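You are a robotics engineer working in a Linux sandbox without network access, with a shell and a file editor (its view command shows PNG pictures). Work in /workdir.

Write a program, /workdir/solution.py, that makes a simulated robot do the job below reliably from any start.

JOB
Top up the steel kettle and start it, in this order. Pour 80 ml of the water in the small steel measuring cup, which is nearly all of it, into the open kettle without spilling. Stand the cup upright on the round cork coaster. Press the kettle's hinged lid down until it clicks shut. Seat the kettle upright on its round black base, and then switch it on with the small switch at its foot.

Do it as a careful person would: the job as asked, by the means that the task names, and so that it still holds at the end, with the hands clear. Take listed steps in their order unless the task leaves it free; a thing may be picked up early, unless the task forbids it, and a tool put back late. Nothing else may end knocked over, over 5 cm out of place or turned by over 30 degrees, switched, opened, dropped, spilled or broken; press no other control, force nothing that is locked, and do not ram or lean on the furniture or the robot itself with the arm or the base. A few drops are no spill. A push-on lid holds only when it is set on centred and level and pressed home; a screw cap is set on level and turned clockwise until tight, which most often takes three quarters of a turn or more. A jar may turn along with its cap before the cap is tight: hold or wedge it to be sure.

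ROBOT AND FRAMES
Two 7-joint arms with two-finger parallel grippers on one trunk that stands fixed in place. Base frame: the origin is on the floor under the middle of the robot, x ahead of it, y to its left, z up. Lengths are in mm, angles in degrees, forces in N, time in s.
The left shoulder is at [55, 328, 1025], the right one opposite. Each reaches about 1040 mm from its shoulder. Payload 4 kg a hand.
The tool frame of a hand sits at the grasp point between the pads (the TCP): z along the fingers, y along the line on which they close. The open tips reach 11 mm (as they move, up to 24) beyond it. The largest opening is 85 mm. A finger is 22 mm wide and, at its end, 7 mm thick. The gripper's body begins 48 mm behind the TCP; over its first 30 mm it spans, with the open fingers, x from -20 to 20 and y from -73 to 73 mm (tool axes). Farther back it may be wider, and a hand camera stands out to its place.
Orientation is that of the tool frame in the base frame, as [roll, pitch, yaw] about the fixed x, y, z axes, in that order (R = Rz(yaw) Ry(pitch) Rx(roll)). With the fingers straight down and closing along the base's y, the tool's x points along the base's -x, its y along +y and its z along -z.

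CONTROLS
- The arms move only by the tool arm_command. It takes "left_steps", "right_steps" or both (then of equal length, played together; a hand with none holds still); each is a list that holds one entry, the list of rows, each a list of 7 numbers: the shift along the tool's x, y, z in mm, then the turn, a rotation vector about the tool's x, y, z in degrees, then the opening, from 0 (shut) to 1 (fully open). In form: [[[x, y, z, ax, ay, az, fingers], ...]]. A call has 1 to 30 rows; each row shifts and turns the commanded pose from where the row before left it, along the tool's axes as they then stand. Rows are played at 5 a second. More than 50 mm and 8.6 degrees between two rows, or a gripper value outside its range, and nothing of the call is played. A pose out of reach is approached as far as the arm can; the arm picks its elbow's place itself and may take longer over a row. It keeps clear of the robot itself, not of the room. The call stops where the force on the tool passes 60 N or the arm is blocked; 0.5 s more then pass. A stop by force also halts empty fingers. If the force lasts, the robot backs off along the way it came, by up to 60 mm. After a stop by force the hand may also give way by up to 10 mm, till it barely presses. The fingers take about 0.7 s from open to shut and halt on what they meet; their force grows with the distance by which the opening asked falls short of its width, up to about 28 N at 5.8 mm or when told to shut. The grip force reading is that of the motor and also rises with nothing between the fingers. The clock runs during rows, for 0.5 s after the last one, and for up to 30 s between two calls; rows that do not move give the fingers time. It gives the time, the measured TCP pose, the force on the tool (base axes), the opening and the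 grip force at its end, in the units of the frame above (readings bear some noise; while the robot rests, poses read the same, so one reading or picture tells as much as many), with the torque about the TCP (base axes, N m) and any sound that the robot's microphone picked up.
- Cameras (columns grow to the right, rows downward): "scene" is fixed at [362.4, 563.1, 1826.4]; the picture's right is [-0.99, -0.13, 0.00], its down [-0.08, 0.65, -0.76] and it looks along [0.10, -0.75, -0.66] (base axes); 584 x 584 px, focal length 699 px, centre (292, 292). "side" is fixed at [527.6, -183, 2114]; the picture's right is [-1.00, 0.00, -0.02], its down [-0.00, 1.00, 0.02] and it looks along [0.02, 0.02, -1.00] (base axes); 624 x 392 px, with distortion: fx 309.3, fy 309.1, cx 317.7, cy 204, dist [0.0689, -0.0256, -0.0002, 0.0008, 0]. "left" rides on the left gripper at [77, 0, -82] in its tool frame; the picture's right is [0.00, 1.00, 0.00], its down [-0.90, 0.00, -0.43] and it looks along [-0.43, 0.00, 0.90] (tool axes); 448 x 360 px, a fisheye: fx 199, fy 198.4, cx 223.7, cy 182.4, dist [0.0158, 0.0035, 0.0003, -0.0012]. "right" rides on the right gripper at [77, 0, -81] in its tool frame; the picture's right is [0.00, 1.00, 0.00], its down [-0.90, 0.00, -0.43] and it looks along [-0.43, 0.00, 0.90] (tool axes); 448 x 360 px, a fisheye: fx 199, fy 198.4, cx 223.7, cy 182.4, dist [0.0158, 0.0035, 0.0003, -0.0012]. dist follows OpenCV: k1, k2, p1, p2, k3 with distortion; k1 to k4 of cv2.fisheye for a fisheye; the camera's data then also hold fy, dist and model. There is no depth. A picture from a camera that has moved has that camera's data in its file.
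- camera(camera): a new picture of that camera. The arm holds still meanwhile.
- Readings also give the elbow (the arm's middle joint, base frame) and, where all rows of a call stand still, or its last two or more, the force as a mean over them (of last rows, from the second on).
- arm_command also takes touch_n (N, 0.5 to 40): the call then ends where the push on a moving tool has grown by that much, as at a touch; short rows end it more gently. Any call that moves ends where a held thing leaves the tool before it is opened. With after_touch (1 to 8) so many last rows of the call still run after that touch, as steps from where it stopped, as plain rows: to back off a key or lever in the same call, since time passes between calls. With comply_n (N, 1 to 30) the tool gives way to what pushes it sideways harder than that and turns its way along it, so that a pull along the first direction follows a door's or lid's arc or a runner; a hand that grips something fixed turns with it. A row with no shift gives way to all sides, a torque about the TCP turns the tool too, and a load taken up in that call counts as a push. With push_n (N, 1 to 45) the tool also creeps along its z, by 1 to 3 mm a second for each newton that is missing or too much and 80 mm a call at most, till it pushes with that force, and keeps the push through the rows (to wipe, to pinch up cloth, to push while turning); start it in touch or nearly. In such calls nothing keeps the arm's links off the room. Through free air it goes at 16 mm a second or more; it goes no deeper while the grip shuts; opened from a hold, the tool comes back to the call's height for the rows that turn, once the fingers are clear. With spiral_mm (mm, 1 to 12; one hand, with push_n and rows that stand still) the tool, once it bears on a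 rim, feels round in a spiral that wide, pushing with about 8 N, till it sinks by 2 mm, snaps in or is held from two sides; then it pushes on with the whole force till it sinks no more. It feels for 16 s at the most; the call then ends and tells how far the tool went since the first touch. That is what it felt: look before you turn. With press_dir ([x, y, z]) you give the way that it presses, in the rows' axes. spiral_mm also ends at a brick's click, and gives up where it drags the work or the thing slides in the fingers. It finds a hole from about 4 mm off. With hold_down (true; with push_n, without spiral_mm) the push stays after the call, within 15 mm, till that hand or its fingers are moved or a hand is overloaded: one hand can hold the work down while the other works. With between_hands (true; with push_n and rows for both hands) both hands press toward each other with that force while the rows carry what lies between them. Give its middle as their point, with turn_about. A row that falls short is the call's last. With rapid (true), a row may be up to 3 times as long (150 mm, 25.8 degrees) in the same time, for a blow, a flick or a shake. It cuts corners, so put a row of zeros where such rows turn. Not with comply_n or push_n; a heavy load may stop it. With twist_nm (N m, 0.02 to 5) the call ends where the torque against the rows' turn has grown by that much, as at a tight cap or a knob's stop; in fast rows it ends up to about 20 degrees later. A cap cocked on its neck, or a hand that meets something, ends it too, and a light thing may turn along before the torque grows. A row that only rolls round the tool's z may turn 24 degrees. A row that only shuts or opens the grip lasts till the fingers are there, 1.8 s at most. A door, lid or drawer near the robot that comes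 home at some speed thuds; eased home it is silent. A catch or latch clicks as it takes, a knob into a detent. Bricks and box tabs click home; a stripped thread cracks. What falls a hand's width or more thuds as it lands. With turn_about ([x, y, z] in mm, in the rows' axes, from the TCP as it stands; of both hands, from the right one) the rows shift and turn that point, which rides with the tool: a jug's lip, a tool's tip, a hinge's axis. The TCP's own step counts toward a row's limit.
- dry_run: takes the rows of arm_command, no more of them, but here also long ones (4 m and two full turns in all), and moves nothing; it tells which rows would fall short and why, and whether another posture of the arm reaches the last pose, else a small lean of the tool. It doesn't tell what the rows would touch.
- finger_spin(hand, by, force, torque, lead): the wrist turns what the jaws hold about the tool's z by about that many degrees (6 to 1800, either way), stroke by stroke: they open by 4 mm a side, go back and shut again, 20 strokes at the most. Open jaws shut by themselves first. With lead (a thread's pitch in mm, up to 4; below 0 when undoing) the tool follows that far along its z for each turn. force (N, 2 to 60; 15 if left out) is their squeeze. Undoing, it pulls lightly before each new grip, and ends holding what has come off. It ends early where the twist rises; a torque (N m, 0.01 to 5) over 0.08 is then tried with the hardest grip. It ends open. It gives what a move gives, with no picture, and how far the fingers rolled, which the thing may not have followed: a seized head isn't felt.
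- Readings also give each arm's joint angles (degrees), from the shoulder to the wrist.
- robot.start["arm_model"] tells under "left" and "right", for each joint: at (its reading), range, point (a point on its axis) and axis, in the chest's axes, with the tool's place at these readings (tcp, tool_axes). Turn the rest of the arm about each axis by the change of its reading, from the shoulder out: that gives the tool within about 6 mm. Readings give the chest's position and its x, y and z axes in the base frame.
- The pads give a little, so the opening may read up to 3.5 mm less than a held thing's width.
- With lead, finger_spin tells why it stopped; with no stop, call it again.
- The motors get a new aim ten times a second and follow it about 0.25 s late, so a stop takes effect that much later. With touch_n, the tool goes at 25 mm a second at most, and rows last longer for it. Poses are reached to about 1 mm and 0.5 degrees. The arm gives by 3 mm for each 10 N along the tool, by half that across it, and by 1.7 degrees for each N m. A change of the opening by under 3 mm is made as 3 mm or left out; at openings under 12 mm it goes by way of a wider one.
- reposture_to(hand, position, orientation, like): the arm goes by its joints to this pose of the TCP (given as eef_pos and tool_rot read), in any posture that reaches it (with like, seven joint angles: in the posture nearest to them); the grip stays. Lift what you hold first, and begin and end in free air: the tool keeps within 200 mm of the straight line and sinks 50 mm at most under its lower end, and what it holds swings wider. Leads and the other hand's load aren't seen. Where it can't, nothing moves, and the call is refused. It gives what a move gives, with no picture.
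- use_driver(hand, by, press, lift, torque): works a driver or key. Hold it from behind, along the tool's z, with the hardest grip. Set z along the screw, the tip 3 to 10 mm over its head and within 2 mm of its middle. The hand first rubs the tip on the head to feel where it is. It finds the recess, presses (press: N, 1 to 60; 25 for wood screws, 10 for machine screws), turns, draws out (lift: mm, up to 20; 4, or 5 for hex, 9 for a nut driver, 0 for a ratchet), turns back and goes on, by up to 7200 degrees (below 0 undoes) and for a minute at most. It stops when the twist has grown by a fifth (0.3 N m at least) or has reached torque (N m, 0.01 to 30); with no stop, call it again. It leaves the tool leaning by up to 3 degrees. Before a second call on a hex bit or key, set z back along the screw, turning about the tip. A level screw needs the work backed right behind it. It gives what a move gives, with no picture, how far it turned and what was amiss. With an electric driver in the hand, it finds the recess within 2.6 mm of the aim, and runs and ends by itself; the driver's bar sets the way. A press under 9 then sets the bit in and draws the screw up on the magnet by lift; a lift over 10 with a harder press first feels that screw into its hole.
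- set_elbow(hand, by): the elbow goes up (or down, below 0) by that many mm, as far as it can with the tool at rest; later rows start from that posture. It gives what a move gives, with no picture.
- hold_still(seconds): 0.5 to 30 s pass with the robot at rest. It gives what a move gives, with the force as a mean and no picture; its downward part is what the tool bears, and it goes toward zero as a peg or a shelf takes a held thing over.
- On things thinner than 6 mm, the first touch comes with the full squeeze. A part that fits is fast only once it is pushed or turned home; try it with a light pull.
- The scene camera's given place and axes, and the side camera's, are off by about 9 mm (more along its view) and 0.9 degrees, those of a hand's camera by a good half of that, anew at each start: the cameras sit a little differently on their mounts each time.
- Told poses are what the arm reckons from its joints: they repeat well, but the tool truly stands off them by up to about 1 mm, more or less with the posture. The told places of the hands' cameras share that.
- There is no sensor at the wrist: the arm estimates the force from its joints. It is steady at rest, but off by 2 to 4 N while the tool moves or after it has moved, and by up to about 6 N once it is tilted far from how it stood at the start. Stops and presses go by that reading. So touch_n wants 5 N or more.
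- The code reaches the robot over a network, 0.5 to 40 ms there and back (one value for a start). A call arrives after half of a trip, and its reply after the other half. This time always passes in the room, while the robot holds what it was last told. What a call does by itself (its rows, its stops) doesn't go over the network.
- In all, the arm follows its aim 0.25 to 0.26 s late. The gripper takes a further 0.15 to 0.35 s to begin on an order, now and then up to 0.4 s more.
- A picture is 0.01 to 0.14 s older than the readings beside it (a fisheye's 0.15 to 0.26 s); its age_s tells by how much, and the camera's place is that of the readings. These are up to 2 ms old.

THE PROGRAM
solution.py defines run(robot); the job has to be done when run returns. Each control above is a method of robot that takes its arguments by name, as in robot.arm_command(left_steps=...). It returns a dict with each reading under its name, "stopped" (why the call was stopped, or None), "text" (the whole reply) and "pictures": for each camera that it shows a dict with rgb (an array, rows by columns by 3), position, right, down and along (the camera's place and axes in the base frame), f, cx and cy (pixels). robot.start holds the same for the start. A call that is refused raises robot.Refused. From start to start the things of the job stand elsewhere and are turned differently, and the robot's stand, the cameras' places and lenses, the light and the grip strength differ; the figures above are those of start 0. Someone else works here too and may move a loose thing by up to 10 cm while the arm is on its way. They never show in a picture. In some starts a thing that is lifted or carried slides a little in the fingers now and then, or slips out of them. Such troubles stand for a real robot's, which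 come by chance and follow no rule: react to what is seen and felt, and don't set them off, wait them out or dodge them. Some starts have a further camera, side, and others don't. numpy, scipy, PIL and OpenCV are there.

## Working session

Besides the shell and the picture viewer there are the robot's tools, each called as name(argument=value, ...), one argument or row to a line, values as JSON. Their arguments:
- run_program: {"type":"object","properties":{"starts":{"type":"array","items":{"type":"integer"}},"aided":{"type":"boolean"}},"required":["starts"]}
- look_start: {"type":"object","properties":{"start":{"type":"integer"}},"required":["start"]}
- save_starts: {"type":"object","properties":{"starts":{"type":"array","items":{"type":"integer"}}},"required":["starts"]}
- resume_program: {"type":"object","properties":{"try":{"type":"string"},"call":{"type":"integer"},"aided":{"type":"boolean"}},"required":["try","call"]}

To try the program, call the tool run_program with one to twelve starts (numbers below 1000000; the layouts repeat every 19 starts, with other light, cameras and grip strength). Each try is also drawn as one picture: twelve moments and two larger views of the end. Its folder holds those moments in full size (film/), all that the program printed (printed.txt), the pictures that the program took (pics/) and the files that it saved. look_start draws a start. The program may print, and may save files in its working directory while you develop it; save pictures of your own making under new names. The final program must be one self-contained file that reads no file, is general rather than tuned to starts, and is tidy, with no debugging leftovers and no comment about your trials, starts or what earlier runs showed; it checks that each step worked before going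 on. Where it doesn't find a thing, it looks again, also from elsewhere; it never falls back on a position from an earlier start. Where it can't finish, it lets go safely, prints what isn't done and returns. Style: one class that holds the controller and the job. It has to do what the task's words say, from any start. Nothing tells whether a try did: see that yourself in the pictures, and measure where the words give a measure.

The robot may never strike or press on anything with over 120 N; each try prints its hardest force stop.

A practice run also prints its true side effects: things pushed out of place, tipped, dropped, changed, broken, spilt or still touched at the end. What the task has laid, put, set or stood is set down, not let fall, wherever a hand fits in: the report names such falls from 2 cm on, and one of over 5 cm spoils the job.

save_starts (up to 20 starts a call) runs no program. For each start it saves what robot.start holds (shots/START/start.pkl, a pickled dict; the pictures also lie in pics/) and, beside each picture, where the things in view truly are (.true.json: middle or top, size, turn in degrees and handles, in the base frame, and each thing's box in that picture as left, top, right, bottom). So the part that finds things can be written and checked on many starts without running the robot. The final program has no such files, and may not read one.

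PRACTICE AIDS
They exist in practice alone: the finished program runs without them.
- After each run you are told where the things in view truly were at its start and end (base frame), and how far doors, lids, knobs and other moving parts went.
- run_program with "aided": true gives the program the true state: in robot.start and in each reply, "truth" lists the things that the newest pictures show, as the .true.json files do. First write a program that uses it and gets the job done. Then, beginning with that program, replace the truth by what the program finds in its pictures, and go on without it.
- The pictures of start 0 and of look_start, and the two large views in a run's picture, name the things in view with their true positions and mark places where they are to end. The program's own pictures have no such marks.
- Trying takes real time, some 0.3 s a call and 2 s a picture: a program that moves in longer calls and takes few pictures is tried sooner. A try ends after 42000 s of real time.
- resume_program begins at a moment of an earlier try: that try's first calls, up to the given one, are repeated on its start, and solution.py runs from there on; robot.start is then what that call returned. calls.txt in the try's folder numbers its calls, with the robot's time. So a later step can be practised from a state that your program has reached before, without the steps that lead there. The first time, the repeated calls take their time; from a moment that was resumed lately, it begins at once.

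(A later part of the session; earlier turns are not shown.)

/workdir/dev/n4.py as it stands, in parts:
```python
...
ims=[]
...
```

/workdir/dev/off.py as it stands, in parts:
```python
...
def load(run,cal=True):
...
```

run_program(
  starts=[77,78,79,80,81,82,83,84,85,86,87,88],
)

```text
start 77: the program ran to its end; ended at 328 s after 150 calls; force stops 0; side effects: none; picture: runs/042_start77/film.png
truly, at the start (base frame, mm): measuring cup middle [474.0, -164.0, 940.0], turned 106.0 degrees; kettle middle [539.0, -350.0, 1012.0], turned -180.0 degrees; cork coaster middle [473.0, 237.0, 916.0], turned -35.0 degrees; kettle lid middle [517.0, -351.0, 1170.0], turned to 81.9 degrees (shut 0.0, open 82.0); kettle base top [841.0, -366.0, 931.0], turned 180.0 degrees; kettle switch middle [515.0, -253.0, 936.0], turned to -0.0 degrees (shut 0.0, open 14.0); knotted salt sachet middle [525.0, 485.0, 955.0], turned 180.0 degrees; broccoli floret middle [732.0, 187.0, 1052.0], turned -104.0 degrees; blender base dial middle [717.0, -182.0, 984.0], turned to 0.0 degrees (shut 0.0, open 140.0); broccoli floret middle [752.0, 208.0, 1008.0], turned -107.0 degrees; broccoli floret middle [733.0, 151.0, 1013.0], turned -31.0 degrees; crumpled freezer bag middle [620.0, 640.0, 931.0], turned 180.0 degrees; broccoli floret middle [775.0, 164.0, 1038.0], turned 90.0 degrees; broccoli floret middle [791.0, 216.0, 1027.0], turned 177.0 degrees
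truly, at the end (base frame, mm): measuring cup middle [454.0, 279.0, 945.0], turned 113.0 degrees; kettle middle [814.0, -386.0, 1028.0], turned -146.0 degrees; cork coaster middle [473.0, 237.0, 917.0], turned -35.0 degrees; kettle lid middle [838.0, -371.0, 1129.0], turned to -0.0 degrees (shut 0.0, open 82.0); kettle base top [841.0, -366.0, 931.0], turned 180.0 degrees; kettle switch middle [741.0, -320.0, 943.0], turned to 14.0 degrees (shut 0.0, open 14.0); coffee maker brew button middle [460.0, -700.0, 1186.0], slid to -0.0 (shut 0.0, open 3.0); knotted salt sachet middle [525.0, 485.0, 955.0], turned 180.0 degrees
truly, parts that move: kettle lid turns from 0 (shut) to 82 (open) degrees: 81.9 at the start, -0 to 81.9 on the way, -0 at the end; kettle switch turns from 0 (shut) to 14 (open) degrees: -0 at the start, -0 to 14 on the way, 14 at the end; blender base dial turns from 0 (shut) to 140 (open) degrees: 0 at the start, 0 to 0 on the way, 0 at the end; coffee maker brew button slides from 0 (shut) to 3 (open) mm: -0 at the start, -0 to -0 on the way, -0 at the end; breakfast top drawer slides from 0 (shut) to 400 (open) mm: 0 at the start, 0 to 0 on the way, 0 at the end; toaster lever slides from 0 (shut) to 74 (open) mm: -0 at the start, -0 to -0 on the way, -0 at the end; toaster browning dial turns from 0 (shut) to 250 (open) degrees: 100 at the start, 100 to 100 on the way, 100 at the end; toaster cancel button slides from 0 (shut) to 2 (open) mm: -0 at the start, -0 to -0 on the way, -0 at the end

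start 78: the program ran to its end; ended at 674 s after 295 calls; force stops 0; side effects: none; picture: runs/042_start78/film.png
truly, at the start (base frame, mm): measuring cup middle [513.0, -23.0, 940.0], turned 94.0 degrees; kettle middle [511.0, -257.0, 1012.0], turned -176.0 degrees; cork coaster middle [454.0, 152.0, 916.0], turned -113.0 degrees; kettle lid middle [489.0, -259.0, 1170.0], turned to 81.9 degrees (shut 0.0, open 82.0); kettle base top [791.0, -366.0, 931.0], turned 180.0 degrees; kettle switch middle [481.0, -162.0, 936.0], turned to -0.0 degrees (shut 0.0, open 14.0); knotted salt sachet middle [475.0, 485.0, 955.0], turned 180.0 degrees; broccoli floret middle [682.0, 187.0, 1052.0], turned -104.0 degrees; blender base dial middle [667.0, -182.0, 984.0], turned to 0.0 degrees (shut 0.0, open 140.0); coffee maker brew button middle [410.0, -700.0, 1186.0], slid to -0.0 (shut 0.0, open 3.0); broccoli floret middle [702.0, 208.0, 1008.0], turned -107.0 degrees; broccoli floret middle [683.0, 151.0, 1013.0], turned -31.0 degrees; broccoli floret middle [741.0, 216.0, 1027.0], turned 177.0 degrees; broccoli floret middle [725.0, 164.0, 1038.0], turned 90.0 degrees; broccoli floret middle [712.0, 116.0, 1032.0], turned -129.0 degrees; crumpled freezer bag middle [570.0, 640.0, 931.0], turned 180.0 degrees
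truly, at the end (base frame, mm): measuring cup middle [443.0, 196.0, 945.0], turned 104.0 degrees; kettle middle [765.0, -388.0, 1028.0], turned -145.0 degrees; cork coaster middle [454.0, 152.0, 917.0], turned -113.0 degrees; kettle lid middle [788.0, -372.0, 1129.0], turned to -0.0 degrees (shut 0.0, open 82.0); kettle base top [791.0, -366.0, 931.0], turned 180.0 degrees; kettle switch middle [690.0, -323.0, 952.0], turned to 0.0 degrees (shut 0.0, open 14.0); coffee maker brew button middle [410.0, -700.0, 1186.0], slid to -0.0 (shut 0.0, open 3.0); knotted salt sachet middle [475.0, 485.0, 955.0], turned 180.0 degrees; broccoli floret middle [682.0, 187.0, 1052.0], turned -104.0 degrees
truly, parts that move: kettle lid turns from 0 (shut) to 82 (open) degrees: 81.9 at the start, -0 to 81.9 on the way, -0 at the end; kettle switch turns from 0 (shut) to 14 (open) degrees: -0 at the start, -0 to -0 on the way, 0 at the end; blender base dial turns from 0 (shut) to 140 (open) degrees: 0 at the start, 0 to 0 on the way, 0 at the end; coffee maker brew button slides from 0 (shut) to 3 (open) mm: -0 at the start, -0 to -0 on the way, -0 at the end; toaster lever slides from 0 (shut) to 74 (open) mm: -0 at the start, -0 to -0 on the way, -0 at the end; toaster browning dial turns from 0 (shut) to 250 (open) degrees: 100 at the start, 100 to 100 on the way, 100 at the end; toaster cancel button slides from 0 (shut) to 2 (open) mm: -0 at the start, -0 to -0 on the way, -0 at the end; coffee maker lid turns from 0 (shut) to 100 (open) degrees: -0 at the start, -0 to -0 on the way, -0 at the end
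Could not seat the kettle on its base yet: it found no way there; nothing moved
Could not seat the kettle on its base yet: no clear way was found
Could not seat the kettle on its base yet: no clear way was found
Could not seat the kettle on its base yet: no clear way was found
Could not seat the kettle on its base yet: no clear way was found
Could not seat the kettle on its base yet: no clear way was found
Could not seat the kettle on its base yet: no clear way was found
Could not seat the kettle on its base yet: no clear way was found
Not done: seat the kettle on its base; switch the kettle on; take the hand clear

start 79: the simulator could not run this start; take another

start 80: the simulator could not run this start; take another

start 81: the program ran to its end; ended at 740 s after 319 calls; force stops 0; side effects: none; picture: runs/042_start81/film.png
truly, at the start (base frame, mm): measuring cup middle [403.0, -202.0, 940.0], turned -13.0 degrees; kettle middle [439.0, -350.0, 1012.0], turned -180.0 degrees; cork coaster middle [402.0, 5.0, 916.0], turned -6.0 degrees; kettle lid middle [417.0, -351.0, 1170.0], turned to 81.9 degrees (shut 0.0, open 82.0); kettle base top [741.0, -366.0, 931.0], turned 180.0 degrees; kettle switch middle [415.0, -253.0, 936.0], turned to -0.0 degrees (shut 0.0, open 14.0); blender base dial middle [617.0, -182.0, 984.0], turned to 0.0 degrees (shut 0.0, open 140.0); knotted salt sachet middle [425.0, 485.0, 955.0], turned 180.0 degrees; blender base middle [715.0, -165.0, 996.0], turned -80.0 degrees; broccoli floret middle [632.0, 187.0, 1052.0], turned -104.0 degrees; broccoli floret middle [652.0, 208.0, 1008.0], turned -107.0 degrees; broccoli floret middle [633.0, 151.0, 1013.0], turned -31.0 degrees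; broccoli floret middle [691.0, 216.0, 1027.0], turned 177.0 degrees; broccoli floret middle [691.0, 44.0, 1037.0], turned 105.0 degrees; broccoli floret middle [675.0, 164.0, 1038.0], turned 90.0 degrees; kettle base middle [741.0, -366.0, 925.0], turned -150.0 degrees
truly, at the end (base frame, mm): measuring cup middle [399.0, 47.0, 945.0], turned 94.0 degrees; kettle middle [718.0, -386.0, 1028.0], turned -138.0 degrees; cork coaster middle [402.0, 4.0, 917.0], turned -6.0 degrees; kettle lid middle [739.0, -368.0, 1129.0], turned to -0.0 degrees (shut 0.0, open 82.0); kettle base top [741.0, -366.0, 931.0], turned 180.0 degrees; kettle switch middle [636.0, -330.0, 952.0], turned to 0.0 degrees (shut 0.0, open 14.0); coffee maker brew button middle [360.0, -700.0, 1186.0], slid to -0.0 (shut 0.0, open 3.0); knotted salt sachet middle [425.0, 485.0, 955.0], turned 180.0 degrees; broccoli floret middle [632.0, 187.0, 1052.0], turned -104.0 degrees; broccoli floret middle [652.0, 208.0, 1008.0], turned -107.0 degrees; blender base dial middle [617.0, -182.0, 984.0], turned to 0.0 degrees (shut 0.0, open 140.0); broccoli floret middle [633.0, 151.0, 1013.0], turned -31.0 degrees
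truly, parts that move: kettle lid turns from 0 (shut) to 82 (open) degrees: 81.9 at the start, -0 to 81.9 on the way, -0 at the end; kettle switch turns from 0 (shut) to 14 (open) degrees: -0 at the start, -0 to -0 on the way, 0 at the end; blender base dial turns from 0 (shut) to 140 (open) degrees: 0 at the start, 0 to 0 on the way, 0 at the end; coffee maker brew button slides from 0 (shut) to 3 (open) mm: -0 at the start, -0 to -0 on the way, -0 at the end; breakfast top drawer slides from 0 (shut) to 400 (open) mm: 0 at the start, 0 to 0 on the way, 0 at the end; coffee maker lid turns from 0 (shut) to 100 (open) degrees: -0 at the start, -0 to -0 on the way, -0 at the end; toaster lever slides from 0 (shut) to 74 (open) mm: -0 at the start, -0 to -0 on the way, -0 at the end; toaster browning dial turns from 0 (shut) to 250 (open) degrees: 100 at the start, 100 to 100 on the way, 100 at the end
Could not pour 80 ml into the kettle yet: the cup has been moved
Could not pour 80 ml into the kettle yet: the cup has been moved
Could not pour 80 ml into the kettle yet: the cup has been moved
Could not seat the kettle on its base yet: it found no way there; nothing moved
Could not seat the kettle on its base yet: no clear way was found
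Could not seat the kettle on its base yet: no clear way was found
Could not seat the kettle on its base yet: no clear way was found
Could not seat the kettle on its base yet: no clear way was found
Not done: seat the kettle on its base; switch the kettle on; take the hand clear

start 82: the simulator could not run this start; take another

start 83: the program ran to its end; ended at 371 s after 169 calls; force stops 0; side effects: none; picture: runs/042_start83/film.png
truly, at the start (base frame, mm): measuring cup middle [393.0, -46.0, 940.0], turned 40.0 degrees; kettle middle [449.0, -308.0, 1012.0], turned -158.0 degrees; cork coaster middle [419.0, 108.0, 916.0], turned 177.0 degrees; kettle lid middle [429.0, -317.0, 1170.0], turned to 81.9 degrees (shut 0.0, open 82.0); kettle base top [778.0, -385.0, 931.0], turned -122.0 degrees; kettle switch middle [390.0, -228.0, 936.0], turned to 0.0 degrees (shut 0.0, open 14.0); knotted salt sachet middle [425.0, 485.0, 955.0], turned 180.0 degrees; broccoli floret middle [632.0, 187.0, 1052.0], turned -104.0 degrees; blender base dial middle [617.0, -182.0, 984.0], turned to 0.0 degrees (shut 0.0, open 140.0); broccoli floret middle [652.0, 208.0, 1008.0], turned -107.0 degrees; broccoli floret middle [633.0, 151.0, 1013.0], turned -31.0 degrees; broccoli floret middle [691.0, 216.0, 1027.0], turned 177.0 degrees; broccoli floret middle [675.0, 164.0, 1038.0], turned 90.0 degrees; broccoli floret middle [662.0, 116.0, 1032.0], turned -129.0 degrees; broccoli floret middle [707.0, 232.0, 981.0], turned 49.0 degrees; broccoli floret middle [650.0, 107.0, 988.0], turned 165.0 degrees
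truly, at the end (base frame, mm): measuring cup middle [409.0, 147.0, 945.0], turned 101.0 degrees; kettle middle [754.0, -405.0, 1028.0], turned -148.0 degrees; cork coaster middle [419.0, 108.0, 917.0], turned 177.0 degrees; kettle lid middle [778.0, -390.0, 1129.0], turned to -0.0 degrees (shut 0.0, open 82.0); kettle base top [778.0, -385.0, 931.0], turned -122.0 degrees; kettle switch middle [683.0, -336.0, 943.0], turned to 14.0 degrees (shut 0.0, open 14.0); coffee maker brew button middle [360.0, -700.0, 1186.0], slid to -0.0 (shut 0.0, open 3.0); knotted salt sachet middle [425.0, 485.0, 955.0], turned 180.0 degrees; broccoli floret middle [632.0, 187.0, 1052.0], turned -104.0 degrees; broccoli floret middle [652.0, 208.0, 1008.0], turned -107.0 degrees; blender base dial middle [617.0, -182.0, 984.0], turned to 0.0 degrees (shut 0.0, open 140.0); broccoli floret middle [633.0, 151.0, 1013.0], turned -31.0 degrees
truly, parts that move: kettle lid turns from 0 (shut) to 82 (open) degrees: 81.9 at the start, -0 to 81.9 on the way, -0 at the end; kettle switch turns from 0 (shut) to 14 (open) degrees: 0 at the start, 0 to 14 on the way, 14 at the end; blender base dial turns from 0 (shut) to 140 (open) degrees: 0 at the start, 0 to 0 on the way, 0 at the end; toaster cancel button slides from 0 (shut) to 2 (open) mm: -0 at the start, -0 to -0 on the way, -0 at the end; coffee maker brew button slides from 0 (shut) to 3 (open) mm: -0 at the start, -0 to -0 on the way, -0 at the end; breakfast top drawer slides from 0 (shut) to 400 (open) mm: 0 at the start, 0 to 0 on the way, 0 at the end; toaster lever slides from 0 (shut) to 74 (open) mm: -0 at the start, -0 to -0 on the way, -0 at the end; toaster browning dial turns from 0 (shut) to 250 (open) degrees: 100 at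 the start, 100 to 100 on the way, 100 at the end

start 84: the simulator could not run this start; take another

start 85: the program ran to its end; ended at 378 s after 170 calls; force stops 0; side effects: none; picture: runs/042_start85/film.png
truly, at the start (base frame, mm): measuring cup middle [459.0, -58.0, 940.0], turned -106.0 degrees; kettle middle [471.0, -289.0, 1012.0], turned -166.0 degrees; cork coaster middle [470.0, 142.0, 916.0], turned 50.0 degrees; kettle lid middle [451.0, -294.0, 1170.0], turned to 81.9 degrees (shut 0.0, open 82.0); kettle base top [791.0, -366.0, 931.0], turned 180.0 degrees; kettle switch middle [425.0, -201.0, 936.0], turned to -0.0 degrees (shut 0.0, open 14.0); knotted salt sachet middle [475.0, 485.0, 955.0], turned 180.0 degrees; broccoli floret middle [682.0, 187.0, 1052.0], turned -104.0 degrees; blender base dial middle [667.0, -182.0, 984.0], turned to 0.0 degrees (shut 0.0, open 140.0); broccoli floret middle [702.0, 208.0, 1008.0], turned -107.0 degrees; broccoli floret middle [683.0, 151.0, 1013.0], turned -31.0 degrees; broccoli floret middle [741.0, 216.0, 1027.0], turned 177.0 degrees; broccoli floret middle [725.0, 164.0, 1038.0], turned 90.0 degrees; broccoli floret middle [712.0, 116.0, 1032.0], turned -129.0 degrees; crumpled freezer bag middle [570.0, 640.0, 931.0], turned 180.0 degrees; broccoli floret middle [700.0, 107.0, 988.0], turned 165.0 degrees
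truly, at the end (base frame, mm): measuring cup middle [502.0, 187.0, 945.0], turned 135.0 degrees; kettle middle [766.0, -388.0, 1028.0], turned -144.0 degrees; cork coaster middle [531.0, 154.0, 917.0], turned 50.0 degrees; kettle lid middle [789.0, -372.0, 1129.0], turned to -0.0 degrees (shut 0.0, open 82.0); kettle base top [791.0, -366.0, 931.0], turned 180.0 degrees; kettle switch middle [690.0, -325.0, 943.0], turned to 14.0 degrees (shut 0.0, open 14.0); coffee maker brew button middle [410.0, -700.0, 1186.0], slid to -0.0 (shut 0.0, open 3.0); knotted salt sachet middle [475.0, 485.0, 955.0], turned 180.0 degrees; broccoli floret middle [682.0, 187.0, 1052.0], turned -104.0 degrees
truly, parts that move: kettle lid turns from 0 (shut) to 82 (open) degrees: 81.9 at the start, -0 to 81.9 on the way, -0 at the end; kettle switch turns from 0 (shut) to 14 (open) degrees: -0 at the start, -0 to 14 on the way, 14 at the end; blender base dial turns from 0 (shut) to 140 (open) degrees: 0 at the start, 0 to 0 on the way, 0 at the end; coffee maker brew button slides from 0 (shut) to 3 (open) mm: -0 at the start, -0 to -0 on the way, -0 at the end; mug cupboard left door turns from 0 (shut) to 100 (open) degrees: 0 at the start, 0 to 0 on the way, 0 at the end; breakfast top drawer slides from 0 (shut) to 400 (open) mm: 0 at the start, 0 to 0 on the way, 0 at the end; toaster lever slides from 0 (shut) to 74 (open) mm: -0 at the start, -0 to -0 on the way, -0 at the end; toaster browning dial turns from 0 (shut) to 250 (open) degrees: 100 at the start, 100 to 100 on the way, 100 at the end

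start 86: the program ran to its end; ended at 676 s after 293 calls; force stops 0; side effects: none; picture: runs/042_start86/film.png
truly, at the start (base frame, mm): measuring cup middle [388.0, -155.0, 940.0], turned 109.0 degrees; kettle middle [439.0, -350.0, 1012.0], turned -180.0 degrees; cork coaster middle [443.0, 221.0, 916.0], turned -134.0 degrees; kettle lid middle [417.0, -351.0, 1170.0], turned to 81.9 degrees (shut 0.0, open 82.0); kettle base top [741.0, -366.0, 931.0], turned 180.0 degrees; kettle switch middle [415.0, -253.0, 936.0], turned to -0.0 degrees (shut 0.0, open 14.0); blender base dial middle [617.0, -182.0, 984.0], turned to 0.0 degrees (shut 0.0, open 140.0); knotted salt sachet middle [425.0, 485.0, 955.0], turned 180.0 degrees; blender base middle [715.0, -165.0, 996.0], turned -80.0 degrees; broccoli floret middle [632.0, 187.0, 1052.0], turned -104.0 degrees; broccoli floret middle [652.0, 208.0, 1008.0], turned -107.0 degrees; broccoli floret middle [633.0, 151.0, 1013.0], turned -31.0 degrees; broccoli floret middle [691.0, 216.0, 1027.0], turned 177.0 degrees; broccoli floret middle [691.0, 44.0, 1037.0], turned 105.0 degrees; broccoli floret middle [675.0, 164.0, 1038.0], turned 90.0 degrees; kettle base middle [741.0, -366.0, 925.0], turned -150.0 degrees
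truly, at the end (base frame, mm): measuring cup middle [417.0, 256.0, 945.0], turned 124.0 degrees; kettle middle [719.0, -387.0, 1028.0], turned -143.0 degrees; cork coaster middle [443.0, 221.0, 917.0], turned -134.0 degrees; kettle lid middle [741.0, -370.0, 1129.0], turned to -0.0 degrees (shut 0.0, open 82.0); kettle base top [741.0, -366.0, 931.0], turned 180.0 degrees; kettle switch middle [641.0, -325.0, 952.0], turned to 0.0 degrees (shut 0.0, open 14.0); coffee maker brew button middle [360.0, -700.0, 1186.0], slid to -0.0 (shut 0.0, open 3.0); knotted salt sachet middle [425.0, 485.0, 955.0], turned 180.0 degrees; broccoli floret middle [632.0, 187.0, 1052.0], turned -104.0 degrees; broccoli floret middle [652.0, 208.0, 1008.0], turned -107.0 degrees; blender base dial middle [617.0, -182.0, 984.0], turned to 0.0 degrees (shut 0.0, open 140.0); broccoli floret middle [633.0, 151.0, 1013.0], turned -31.0 degrees
truly, parts that move: kettle lid turns from 0 (shut) to 82 (open) degrees: 81.9 at the start, -0 to 81.9 on the way, -0 at the end; kettle switch turns from 0 (shut) to 14 (open) degrees: -0 at the start, -0 to -0 on the way, 0 at the end; blender base dial turns from 0 (shut) to 140 (open) degrees: 0 at the start, 0 to 0 on the way, 0 at the end; coffee maker brew button slides from 0 (shut) to 3 (open) mm: -0 at the start, -0 to -0 on the way, -0 at the end; breakfast top drawer slides from 0 (shut) to 400 (open) mm: 0 at the start, 0 to 0 on the way, 0 at the end; toaster lever slides from 0 (shut) to 74 (open) mm: -0 at the start, -0 to -0 on the way, -0 at the end; toaster browning dial turns from 0 (shut) to 250 (open) degrees: 100 at the start, 100 to 100 on the way, 100 at the end; toaster cancel button slides from 0 (shut) to 2 (open) mm: -0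 at the start, -0 to -0 on the way, -0 at the end
Could not seat the kettle on its base yet: it found no way there; nothing moved
Could not seat the kettle on its base yet: no clear way was found
Could not seat the kettle on its base yet: no clear way was found
Could not seat the kettle on its base yet: no clear way was found
Could not seat the kettle on its base yet: no clear way was found
Could not seat the kettle on its base yet: no clear way was found
Could not seat the kettle on its base yet: no clear way was found
Could not seat the kettle on its base yet: no clear way was found
Not done: seat the kettle on its base; switch the kettle on; take the hand clear

start 87: the simulator could not run this start; take another

start 88: the simulator could not run this start; take another
```

```bash
cd /workdir; ls runs | grep 042; for s in 78 81 86; do echo == $s; grep -n "" runs/042_start$s/calls.txt | sed -n '125,160p' | cut -d: -f2- | tr '\n' ';' | cut -c1-1500; echo; done; head -3 runs/042_start78/calls.txt; ls runs/042_start78 runs/042_start78/pics | tr '\n' ' ' | cut -c1-1800; cat runs/042_start78/pics/$(ls runs/042_start78/pics | grep json | tail -1)
```

```text
042_start77
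042_start78
042_start79
042_start80
042_start81
042_start82
042_start83
042_start84
042_start85
042_start86
042_start87
042_start88
== 78
125 249.2 s reposture_to;126 254.5 s arm_command;127 254.5 s camera;128 257.4 s arm_command;129 259.1 s arm_command;130 260.2 s arm_command;131 263.5 s arm_command;132 268.5 s arm_command;133 273.2 s arm_command;134 278.3 s arm_command;135 279.8 s arm_command;136 284.7 s arm_command;137 288.0 s arm_command;138 289.1 s arm_command;139 292.9 s reposture_to;140 293.6 s arm_command;141 297.1 s reposture_to;142 300.1 s reposture_to;143 300.1 s camera;144 301.7 s arm_command;145 304.3 s reposture_to;146 306.0 s reposture_to;147 307.6 s reposture_to;148 307.6 s camera;149 309.6 s reposture_to;150 309.6 s camera;151 312.1 s reposture_to;152 314.6 s reposture_to;153 314.6 s camera;154 316.3 s reposture_to;155 317.8 s reposture_to;156 319.3 s reposture_to;157 319.3 s camera;158 321.9 s reposture_to;159 324.5 s reposture_to;160 324.5 s camera;

== 81
125 330.7 s reposture_to;126 332.9 s reposture_to;127 332.9 s camera;128 333.0 s camera;129 333.1 s camera;130 335.8 s arm_command;131 340.2 s reposture_to;132 341.9 s reposture_to;133 341.9 s camera;134 345.0 s arm_command;135 345.1 s camera;136 346.7 s arm_command;137 347.9 s arm_command;138 349.9 s hold_still;139 349.9 s camera;140 355.5 s arm_command;141 357.6 s hold_still;142 357.6 s camera;143 357.8 s camera;144 357.8 s camera;145 362.1 s arm_command;146 364.6 s arm_command;147 364.6 s camera;148 364.8 s camera;149 364.8 s camera;150 366.3 s camera;151 366.3 s camera;152 371.3 s arm_command;153 376.0 s arm_command;154 380.6 s hold_still;155 385.0 s arm_command;156 387.9 s arm_command;157 387.9 s camera;158 388.1 s camera;159 388.1 s camera;160 388.2 s camera;

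== 86
125 259.6 s camera;126 262.6 s arm_command;127 264.3 s arm_command;128 265.6 s arm_command;129 268.2 s arm_command;130 272.9 s arm_command;131 277.0 s arm_command;132 282.2 s arm_command;133 283.8 s arm_command;134 287.9 s arm_command;135 291.2 s arm_command;136 292.5 s arm_command;137 296.4 s reposture_to;138 297.1 s arm_command;139 300.6 s reposture_to;140 303.8 s reposture_to;141 303.8 s camera;142 305.3 s arm_command;143 307.8 s reposture_to;144 309.3 s reposture_to;145 310.9 s reposture_to;146 310.9 s camera;147 312.9 s reposture_to;148 312.9 s camera;149 315.4 s reposture_to;150 317.9 s reposture_to;151 317.9 s camera;152 319.6 s reposture_to;153 321.1 s reposture_to;154 322.6 s reposture_to;155 322.6 s camera;156 325.2 s reposture_to;157 327.8 s reposture_to;158 327.8 s camera;159 330.7 s reposture_to;160 333.6 s reposture_to;

1 2.8 s arm_command
2 11.1 s reposture_to
3 13.8 s arm_command
runs/042_start78: calls.txt film film.png pics printed.txt solution.py  runs/042_start78/pics: 000_left.json 000_left.png 000_right.json 000_right.png 000_scene.json 000_scene.png 000_side.json 000_side.png 008_left.json 008_left.png 012_left.json 012_left.png 016_left.json 016_left.png 020_right.json 020_right.png 024_right.json 024_right.png 028_right.json 028_right.png 036_left.json 036_left.png 037_left.json 037_left.png 038_right.json 038_right.png 043_left.json 043_left.png 046_left.json 046_left.png 051_left.json 051_left.png 055_left.json 055_left.png 056_left.json 056_left.png 057_right.json 057_right.png 061_left.json 061_left.png 062_left.json 062_left.png 063_right.json 063_right.png 064_left.json 064_left.png 065_right.json 065_right.png 074_left.json 074_left.png 075_left.json 075_left.png 076_left.json 076_left.png 077_right.json 077_right.png 079_left.json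 079_left.png 080_left.json 080_left.png 081_right.json 081_right.png 092_left.json 092_left.png 093_right.json 093_right.png 100_right.json 100_right.png 104_right.json 104_right.png 115_right.json 115_right.png 116_right.json 116_right.png 121_right.json 121_right.png 122_right.json 122_right.png 125_right.json 125_right.png 131_right.json 131_right.png 145_right.json 145_right.png 153_right.json 153_right.png 173_right.json 173_right.png 178_left.json 178_left.png 181_left.json 181_left.png 184_left.json 184_left.png 188_right.json 188_right.png 191_right.json 191_right.png 196_right.json 196_right.png 201_right.json 201_right.png 206_left.json 206_left.png 210_left.json 210_left.png 214_left.json 214_left.png 218_right.json 218_right.png 220_right.json 220_right.png 224_right.json 224_right.png 229_right.json 229_right.png 234_left.json 234_left.png 236_left.json 236_left.png 239_left.json 239_left.
{"position": [654.5, -363.3, 1359.8], "right": [-0.0525, -0.9985, -0.0163], "down": [-0.968, 0.0549, -0.245], "along": [0.2455, 0.0029, -0.9694], "f": 199.0, "cx": 223.7, "cy": 182.4, "fy": 198.4, "dist": [0.0158, 0.0035, 0.0003, -0.0012], "model": "fisheye", "age_s": 0.243}
```

View /workdir/runs/042_start78/film.png

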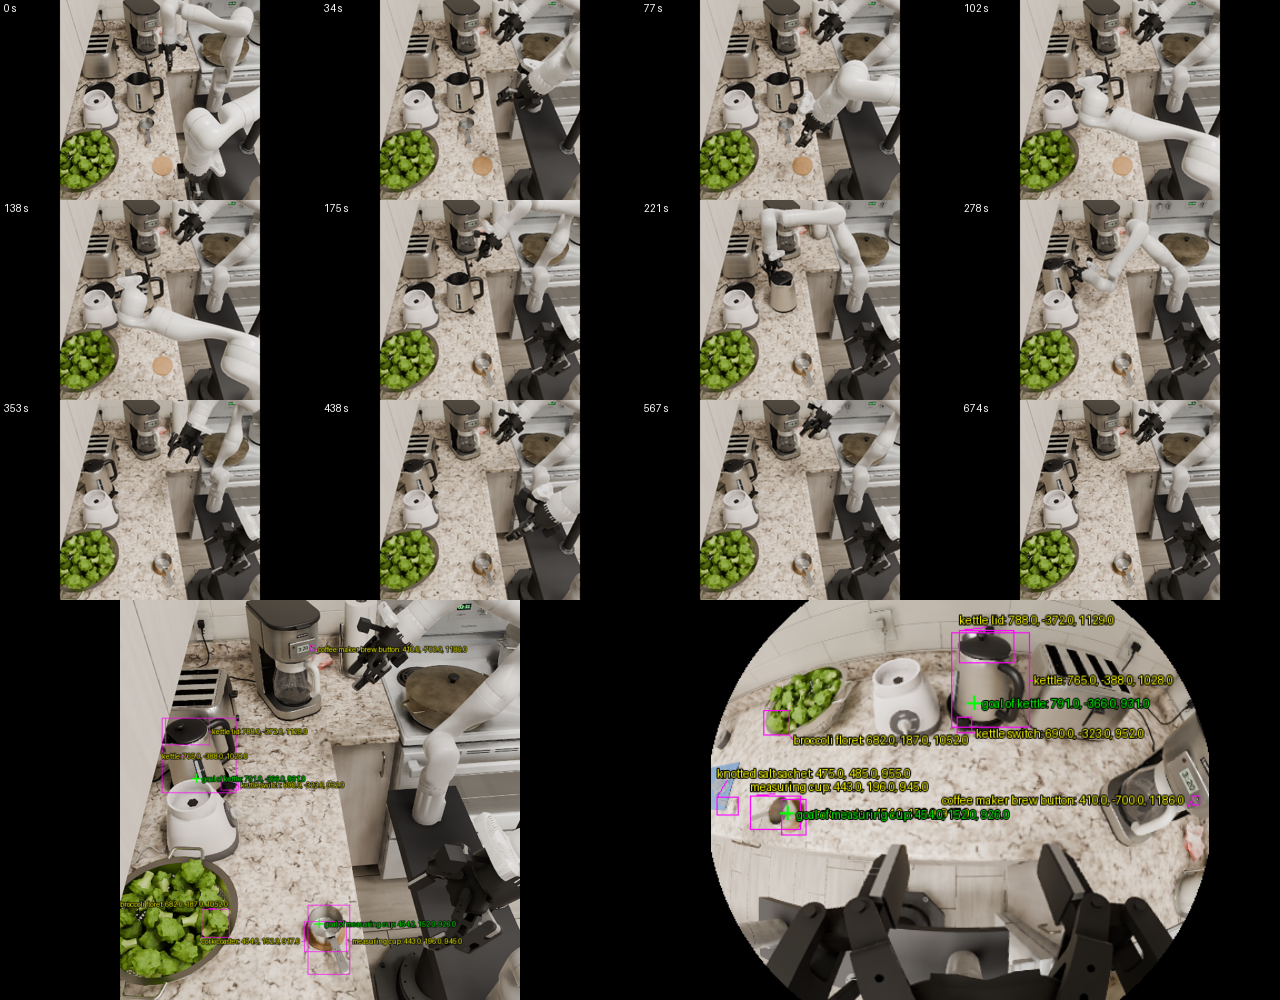

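```bash
cd /workdir; for s in 79 80 82 84 87 88; do echo == $s $(ls runs/042_start$s) $(ls runs/042_start$s/pics 2>/dev/null| tail -1); tail -1 runs/042_start$s/calls.txt; cat runs/042_start$s/printed.txt; done 2>&1; ls -la --time-style=full-iso runs/042_start*/ | grep -E "^runs|film.png|solution|printed" | awk '{print $1,$7,$9}' | tr '\n' ' '; echo; cat dev/res.py; cat dev/k1.py; head -60 runs/042_start81/calls.txt | tr '\n' ';'; ls runs/042_start81/pics | grep png | head -50 | tr '\n' ' '
```

```text
== 79 pics printed.txt solution.py 151_right.png
tail: cannot open 'runs/042_start79/calls.txt' for reading: No such file or directory
Could not seat the kettle on its base yet: it found no way there; nothing moved
== 80 pics printed.txt solution.py 200_left.png
tail: cannot open 'runs/042_start80/calls.txt' for reading: No such file or directory
Could not seat the kettle on its base yet: stopped in row 4 (right hand): the arm was blocked; the commanded pose is now the measured one
Could not seat the kettle on its base yet: no clear way was found for the arm
== 82 pics printed.txt solution.py 174_right.png
tail: cannot open 'runs/042_start82/calls.txt' for reading: No such file or directory
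== 84 pics printed.txt solution.py 142_right.png
tail: cannot open 'runs/042_start84/calls.txt' for reading: No such file or directory
== 87 pics printed.txt solution.py 150_right.png
tail: cannot open 'runs/042_start87/calls.txt' for reading: No such file or directory
== 88 pics printed.txt solution.py 171_right.png
tail: cannot open 'runs/042_start88/calls.txt' for reading: No such file or directory
runs/042_start77/:   -rw-r--r-- 00:00:00.000000000 film.png -rw-r--r-- 09:16:03.946295057 printed.txt -rw-r--r-- 09:16:03.649863884 solution.py runs/042_start78/:   -rw-r--r-- 00:00:00.000000000 film.png -rw-r--r-- 10:38:17.547125709 printed.txt -rw-r--r-- 09:15:43.243437661 solution.py runs/042_start79/:   -rw-r--r-- 10:57:10.038567007 printed.txt -rw-r--r-- 09:13:25.892705758 solution.py runs/042_start80/:   -rw-r--r-- 10:55:52.381622496 printed.txt -rw-r--r-- 09:14:34.899962714 solution.py runs/042_start81/:   -rw-r--r-- 00:00:00.000000000 film.png -rw-r--r-- 10:39:50.185034637 printed.txt -rw-r--r-- 09:15:47.052868214 solution.py runs/042_start82/:   -rw-r--r-- 09:13:26.866730349 printed.txt -rw-r--r-- 09:13:26.303393823 solution.py runs/042_start83/:   -rw-r--r-- 00:00:00.000000000 film.png -rw-r--r-- 09:13:43.834321488 printed.txt -rw-r--r-- 09:13:43.521959097 solution.py runs/042_start84/:   -rw-r--r-- 09:15:28.144299404 printed.txt -rw-r--r-- 09:15:27.849155688 solution.py runs/042_start85/:   -rw-r--r-- 00:00:00.000000000 film.png -rw-r--r-- 09:14:39.227835886 printed.txt -rw-r--r-- 09:14:38.933573114 solution.py runs/042_start86/:   -rw-r--r-- 00:00:00.000000000 film.png -rw-r--r-- 10:43:13.073042052 printed.txt -rw-r--r-- 09:14:36.582038594 solution.py runs/042_start87/:   -rw-r--r-- 09:14:57.255107612 printed.txt -rw-r--r-- 09:14:56.942299901 solution.py runs/042_start88/: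   -rw-r--r-- 09:13:44.124295602 printed.txt -rw-r--r-- 09:13:43.850610827 solution.py 
class Shim:
    def __init__(s,robot,start): s._r=robot; s.start=start
    def __getattr__(s,n): return getattr(s._r,n)
def restore(robot,run,n,hand,cls=None):
    st=pickle.load(open('/workdir/shots/%s/start.pkl'%run.split('start')[1],'rb')); S=pickle.load(open('/workdir/runs/%s/shots.pkl'%run,'rb'))
    d=(cls or Dev)(Shim(robot,st)); v=S[n]; d.reading={**st,**v['read'],**robot.start}
    for h,k in (('left',2),('right',5)): d.correction[h]=inv(S[k]['told'])@S[k]['pose']
    for w in S[:n+1]:
        if 'survey' not in w['tag']: d.correction[w['hand']]=inv(w['told'])@w['pose']
    d.lid_open=v['lid']; d.grip=v['grip']; d.surveys=1
    for k,p in v['where'].items(): d.note(k,p)
    for d.hand in ('left','right'): d.aim[d.hand]=d.pose(); d.opening[d.hand]=float(d.read('grip_width')) if d.read('finger_force')<5 else 0
    d.hand=hand; d.use(hand); return d
exec(open('/workdir/dev/nd.py').read())
import io,contextlib
L=layouts()
cases=[(n,(0,0)) for n in (0,1,2,3,4,5,6,7,8,9,11,12,13,14,18)]+[(11,(-50,-70)),(5,(-50,-80)),(2,(60,80)),(8,(80,-60)),(5,(-90,30)),(13,(90,30))]
def pl(d,*a,**k):
    ch=None
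    with contextlib.redirect_stdout(io.StringIO()):
        try: ch,q=d.plan(*a,**k)
        except RuntimeError: pass
    return ch,d.log[-1][13:].replace("'",'').replace(' appliances','')
for i,(n,dd) in enumerate(cases):
    if i%2!=int(sys.argv[1]): continue
    w=dict(L[n]); w['kettle']=w['kettle']+place((*dd,0)); w['cup']=place(w['coaster'][:3]+57*UP,110); out=[]
    d=offline(w,'right',opening=70); t=time.time()
    for k in range(3):
        ch,l=pl(d,d.carrying_way,[(210,305),(-1,20),(208,232),(0,1),(35,180),(80,200)],("counter",),d.KETTLE_POINTS,"kettle"); out.append(l)
        if ch is None: break
        first=d.carrying_way(*ch)[0][2]; kettle=d.where['kettle']
        if first[3]==kettle[3]: break
        turned=place(kettle[:3],kettle[3]+wrap(first[3]-kettle[3]))
        _,l=pl(d,lambda lean:([kettle+place(70*UP),kettle,turned,turned+place(70*UP)],frame((98,0,182),180,lean)@DOWN,0),[(5,40)],("counter",),d.KETTLE_POINTS,"kettle"); out.append('T'+l)
        d.note('kettle',turned)
    print(n,w['kettle'][[0,1,3]].round(),w['base'][:2],*out,'%.0fs'%(time.time()-t),sep=' | ')
1 2.8 s arm_command;2 11.1 s reposture_to;3 13.4 s arm_command;4 22.4 s reposture_to;5 23.1 s reposture_to;6 23.2 s camera;7 25.4 s reposture_to;8 27.6 s reposture_to;9 27.6 s camera;10 31.1 s reposture_to;11 34.6 s reposture_to;12 34.6 s camera;13 37.1 s reposture_to;14 39.0 s reposture_to;15 39.8 s reposture_to;16 39.8 s camera;17 42.0 s reposture_to;18 44.3 s reposture_to;19 44.3 s camera;20 47.8 s reposture_to;21 51.3 s reposture_to;22 51.3 s camera;23 73.4 s reposture_to;24 75.9 s reposture_to;25 76.0 s camera;26 77.4 s arm_command;27 81.9 s reposture_to;28 84.9 s reposture_to;29 88.3 s reposture_to;30 88.3 s camera;31 92.2 s arm_command;32 94.0 s arm_command;33 98.7 s arm_command;34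 100.0 s arm_command;35 103.4 s arm_command;36 106.5 s reposture_to;37 109.2 s reposture_to;38 111.7 s reposture_to;39 114.2 s reposture_to;40 114.9 s arm_command;41 117.7 s reposture_to;42 120.0 s reposture_to;43 120.0 s camera;44 120.1 s camera;45 120.2 s camera;46 122.9 s arm_command;47 126.5 s reposture_to;48 128.8 s reposture_to;49 128.8 s camera;50 130.9 s arm_command;51 133.8 s arm_command;52 135.5 s arm_command;53 139.7 s reposture_to;54 142.4 s reposture_to;55 145.2 s reposture_to;56 145.2 s camera;57 145.3 s camera;58 145.3 s camera;59 147.8 s arm_command;60 152.2 s reposture_to;000_left.png 000_right.png 000_scene.png 000_side.png 008_left.png 012_left.png 016_left.png 021_right.png 024_right.png 028_right.png 032_right.png 039_right.png 056_left.png 057_left.png 058_right.png 063_left.png 072_left.png 073_left.png 074_right.png 081_left.png 090_left.png 094_left.png 098_left.png 102_right.png 104_right.png 108_right.png 115_left.png 116_left.png 117_right.png 124_left.png 131_left.png 134_left.png 138_left.png 142_right.png 144_right.png 147_right.png 154_left.png 155_left.png 156_right.png 160_left.png 163_left.png 167_left.png 170_left.png 171_left.png 172_right.png 176_left.png 177_left.png 178_right.png 179_left.png 180_right.png 
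```

```bash
cd /workdir; for s in 77 78 79 80 81 82 83 84 85 86 87 88; do echo == $s $(ls -l --time-style=+%H:%M runs/042_start$s/pics/*.png | awk '{n=split($7,a,"/"); sub(/_.*/,"",a[n]); if($6!=p) printf "%s@%s ",a[n],$6; p=$6}' | awk '{for(i=1;i<=NF;i++) if(i%3==1||i==NF) printf "%s ",$i}'); done; cat > dev/n5.py <<'E'
import cv2,sys,glob,numpy as np,json
run=sys.argv[1]; a,b=int(sys.argv[2]),int(sys.argv[3]); ims=[]
for f in sorted(glob.glob('/workdir/runs/%s/pics/*.png'%run)):
    n=f.split('/')[-1][:-4]
    if a<=int(n[:3])<=b and ('left' in n or 'right' in n):
        im=cv2.imread(f); c=json.load(open(f[:-4]+'.json')); cv2.putText(im,n+' '+str([int(x) for x in c['position']]),(3,14),0,0.5,(0,255,255),1); ims.append(im)
cols=int(sys.argv[4]) if len(sys.argv)>4 else 4
while len(ims)%cols: ims.append(ims[0]*0)
cv2.imwrite('/workdir/dev/'+(sys.argv[5] if len(sys.argv)>5 else 'a')+'.jpg',np.vstack([np.hstack(ims[k:k+cols]) for k in range(0,len(ims),cols)]),[1,88])
E
python dev/n5.py 042_start81 30 85 4 a; python dev/n5.py 042_start80 125 200 4 b
```

```text
== 77 000@00:00
== 78 000@00:00
== 79 000@00:00
== 80 000@00:00
== 81 000@00:00
== 82 000@00:00
== 83 000@00:00
== 84 000@00:00
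== 85 000@00:00
== 86 000@00:00
== 87 000@00:00
== 88 000@00:00
```

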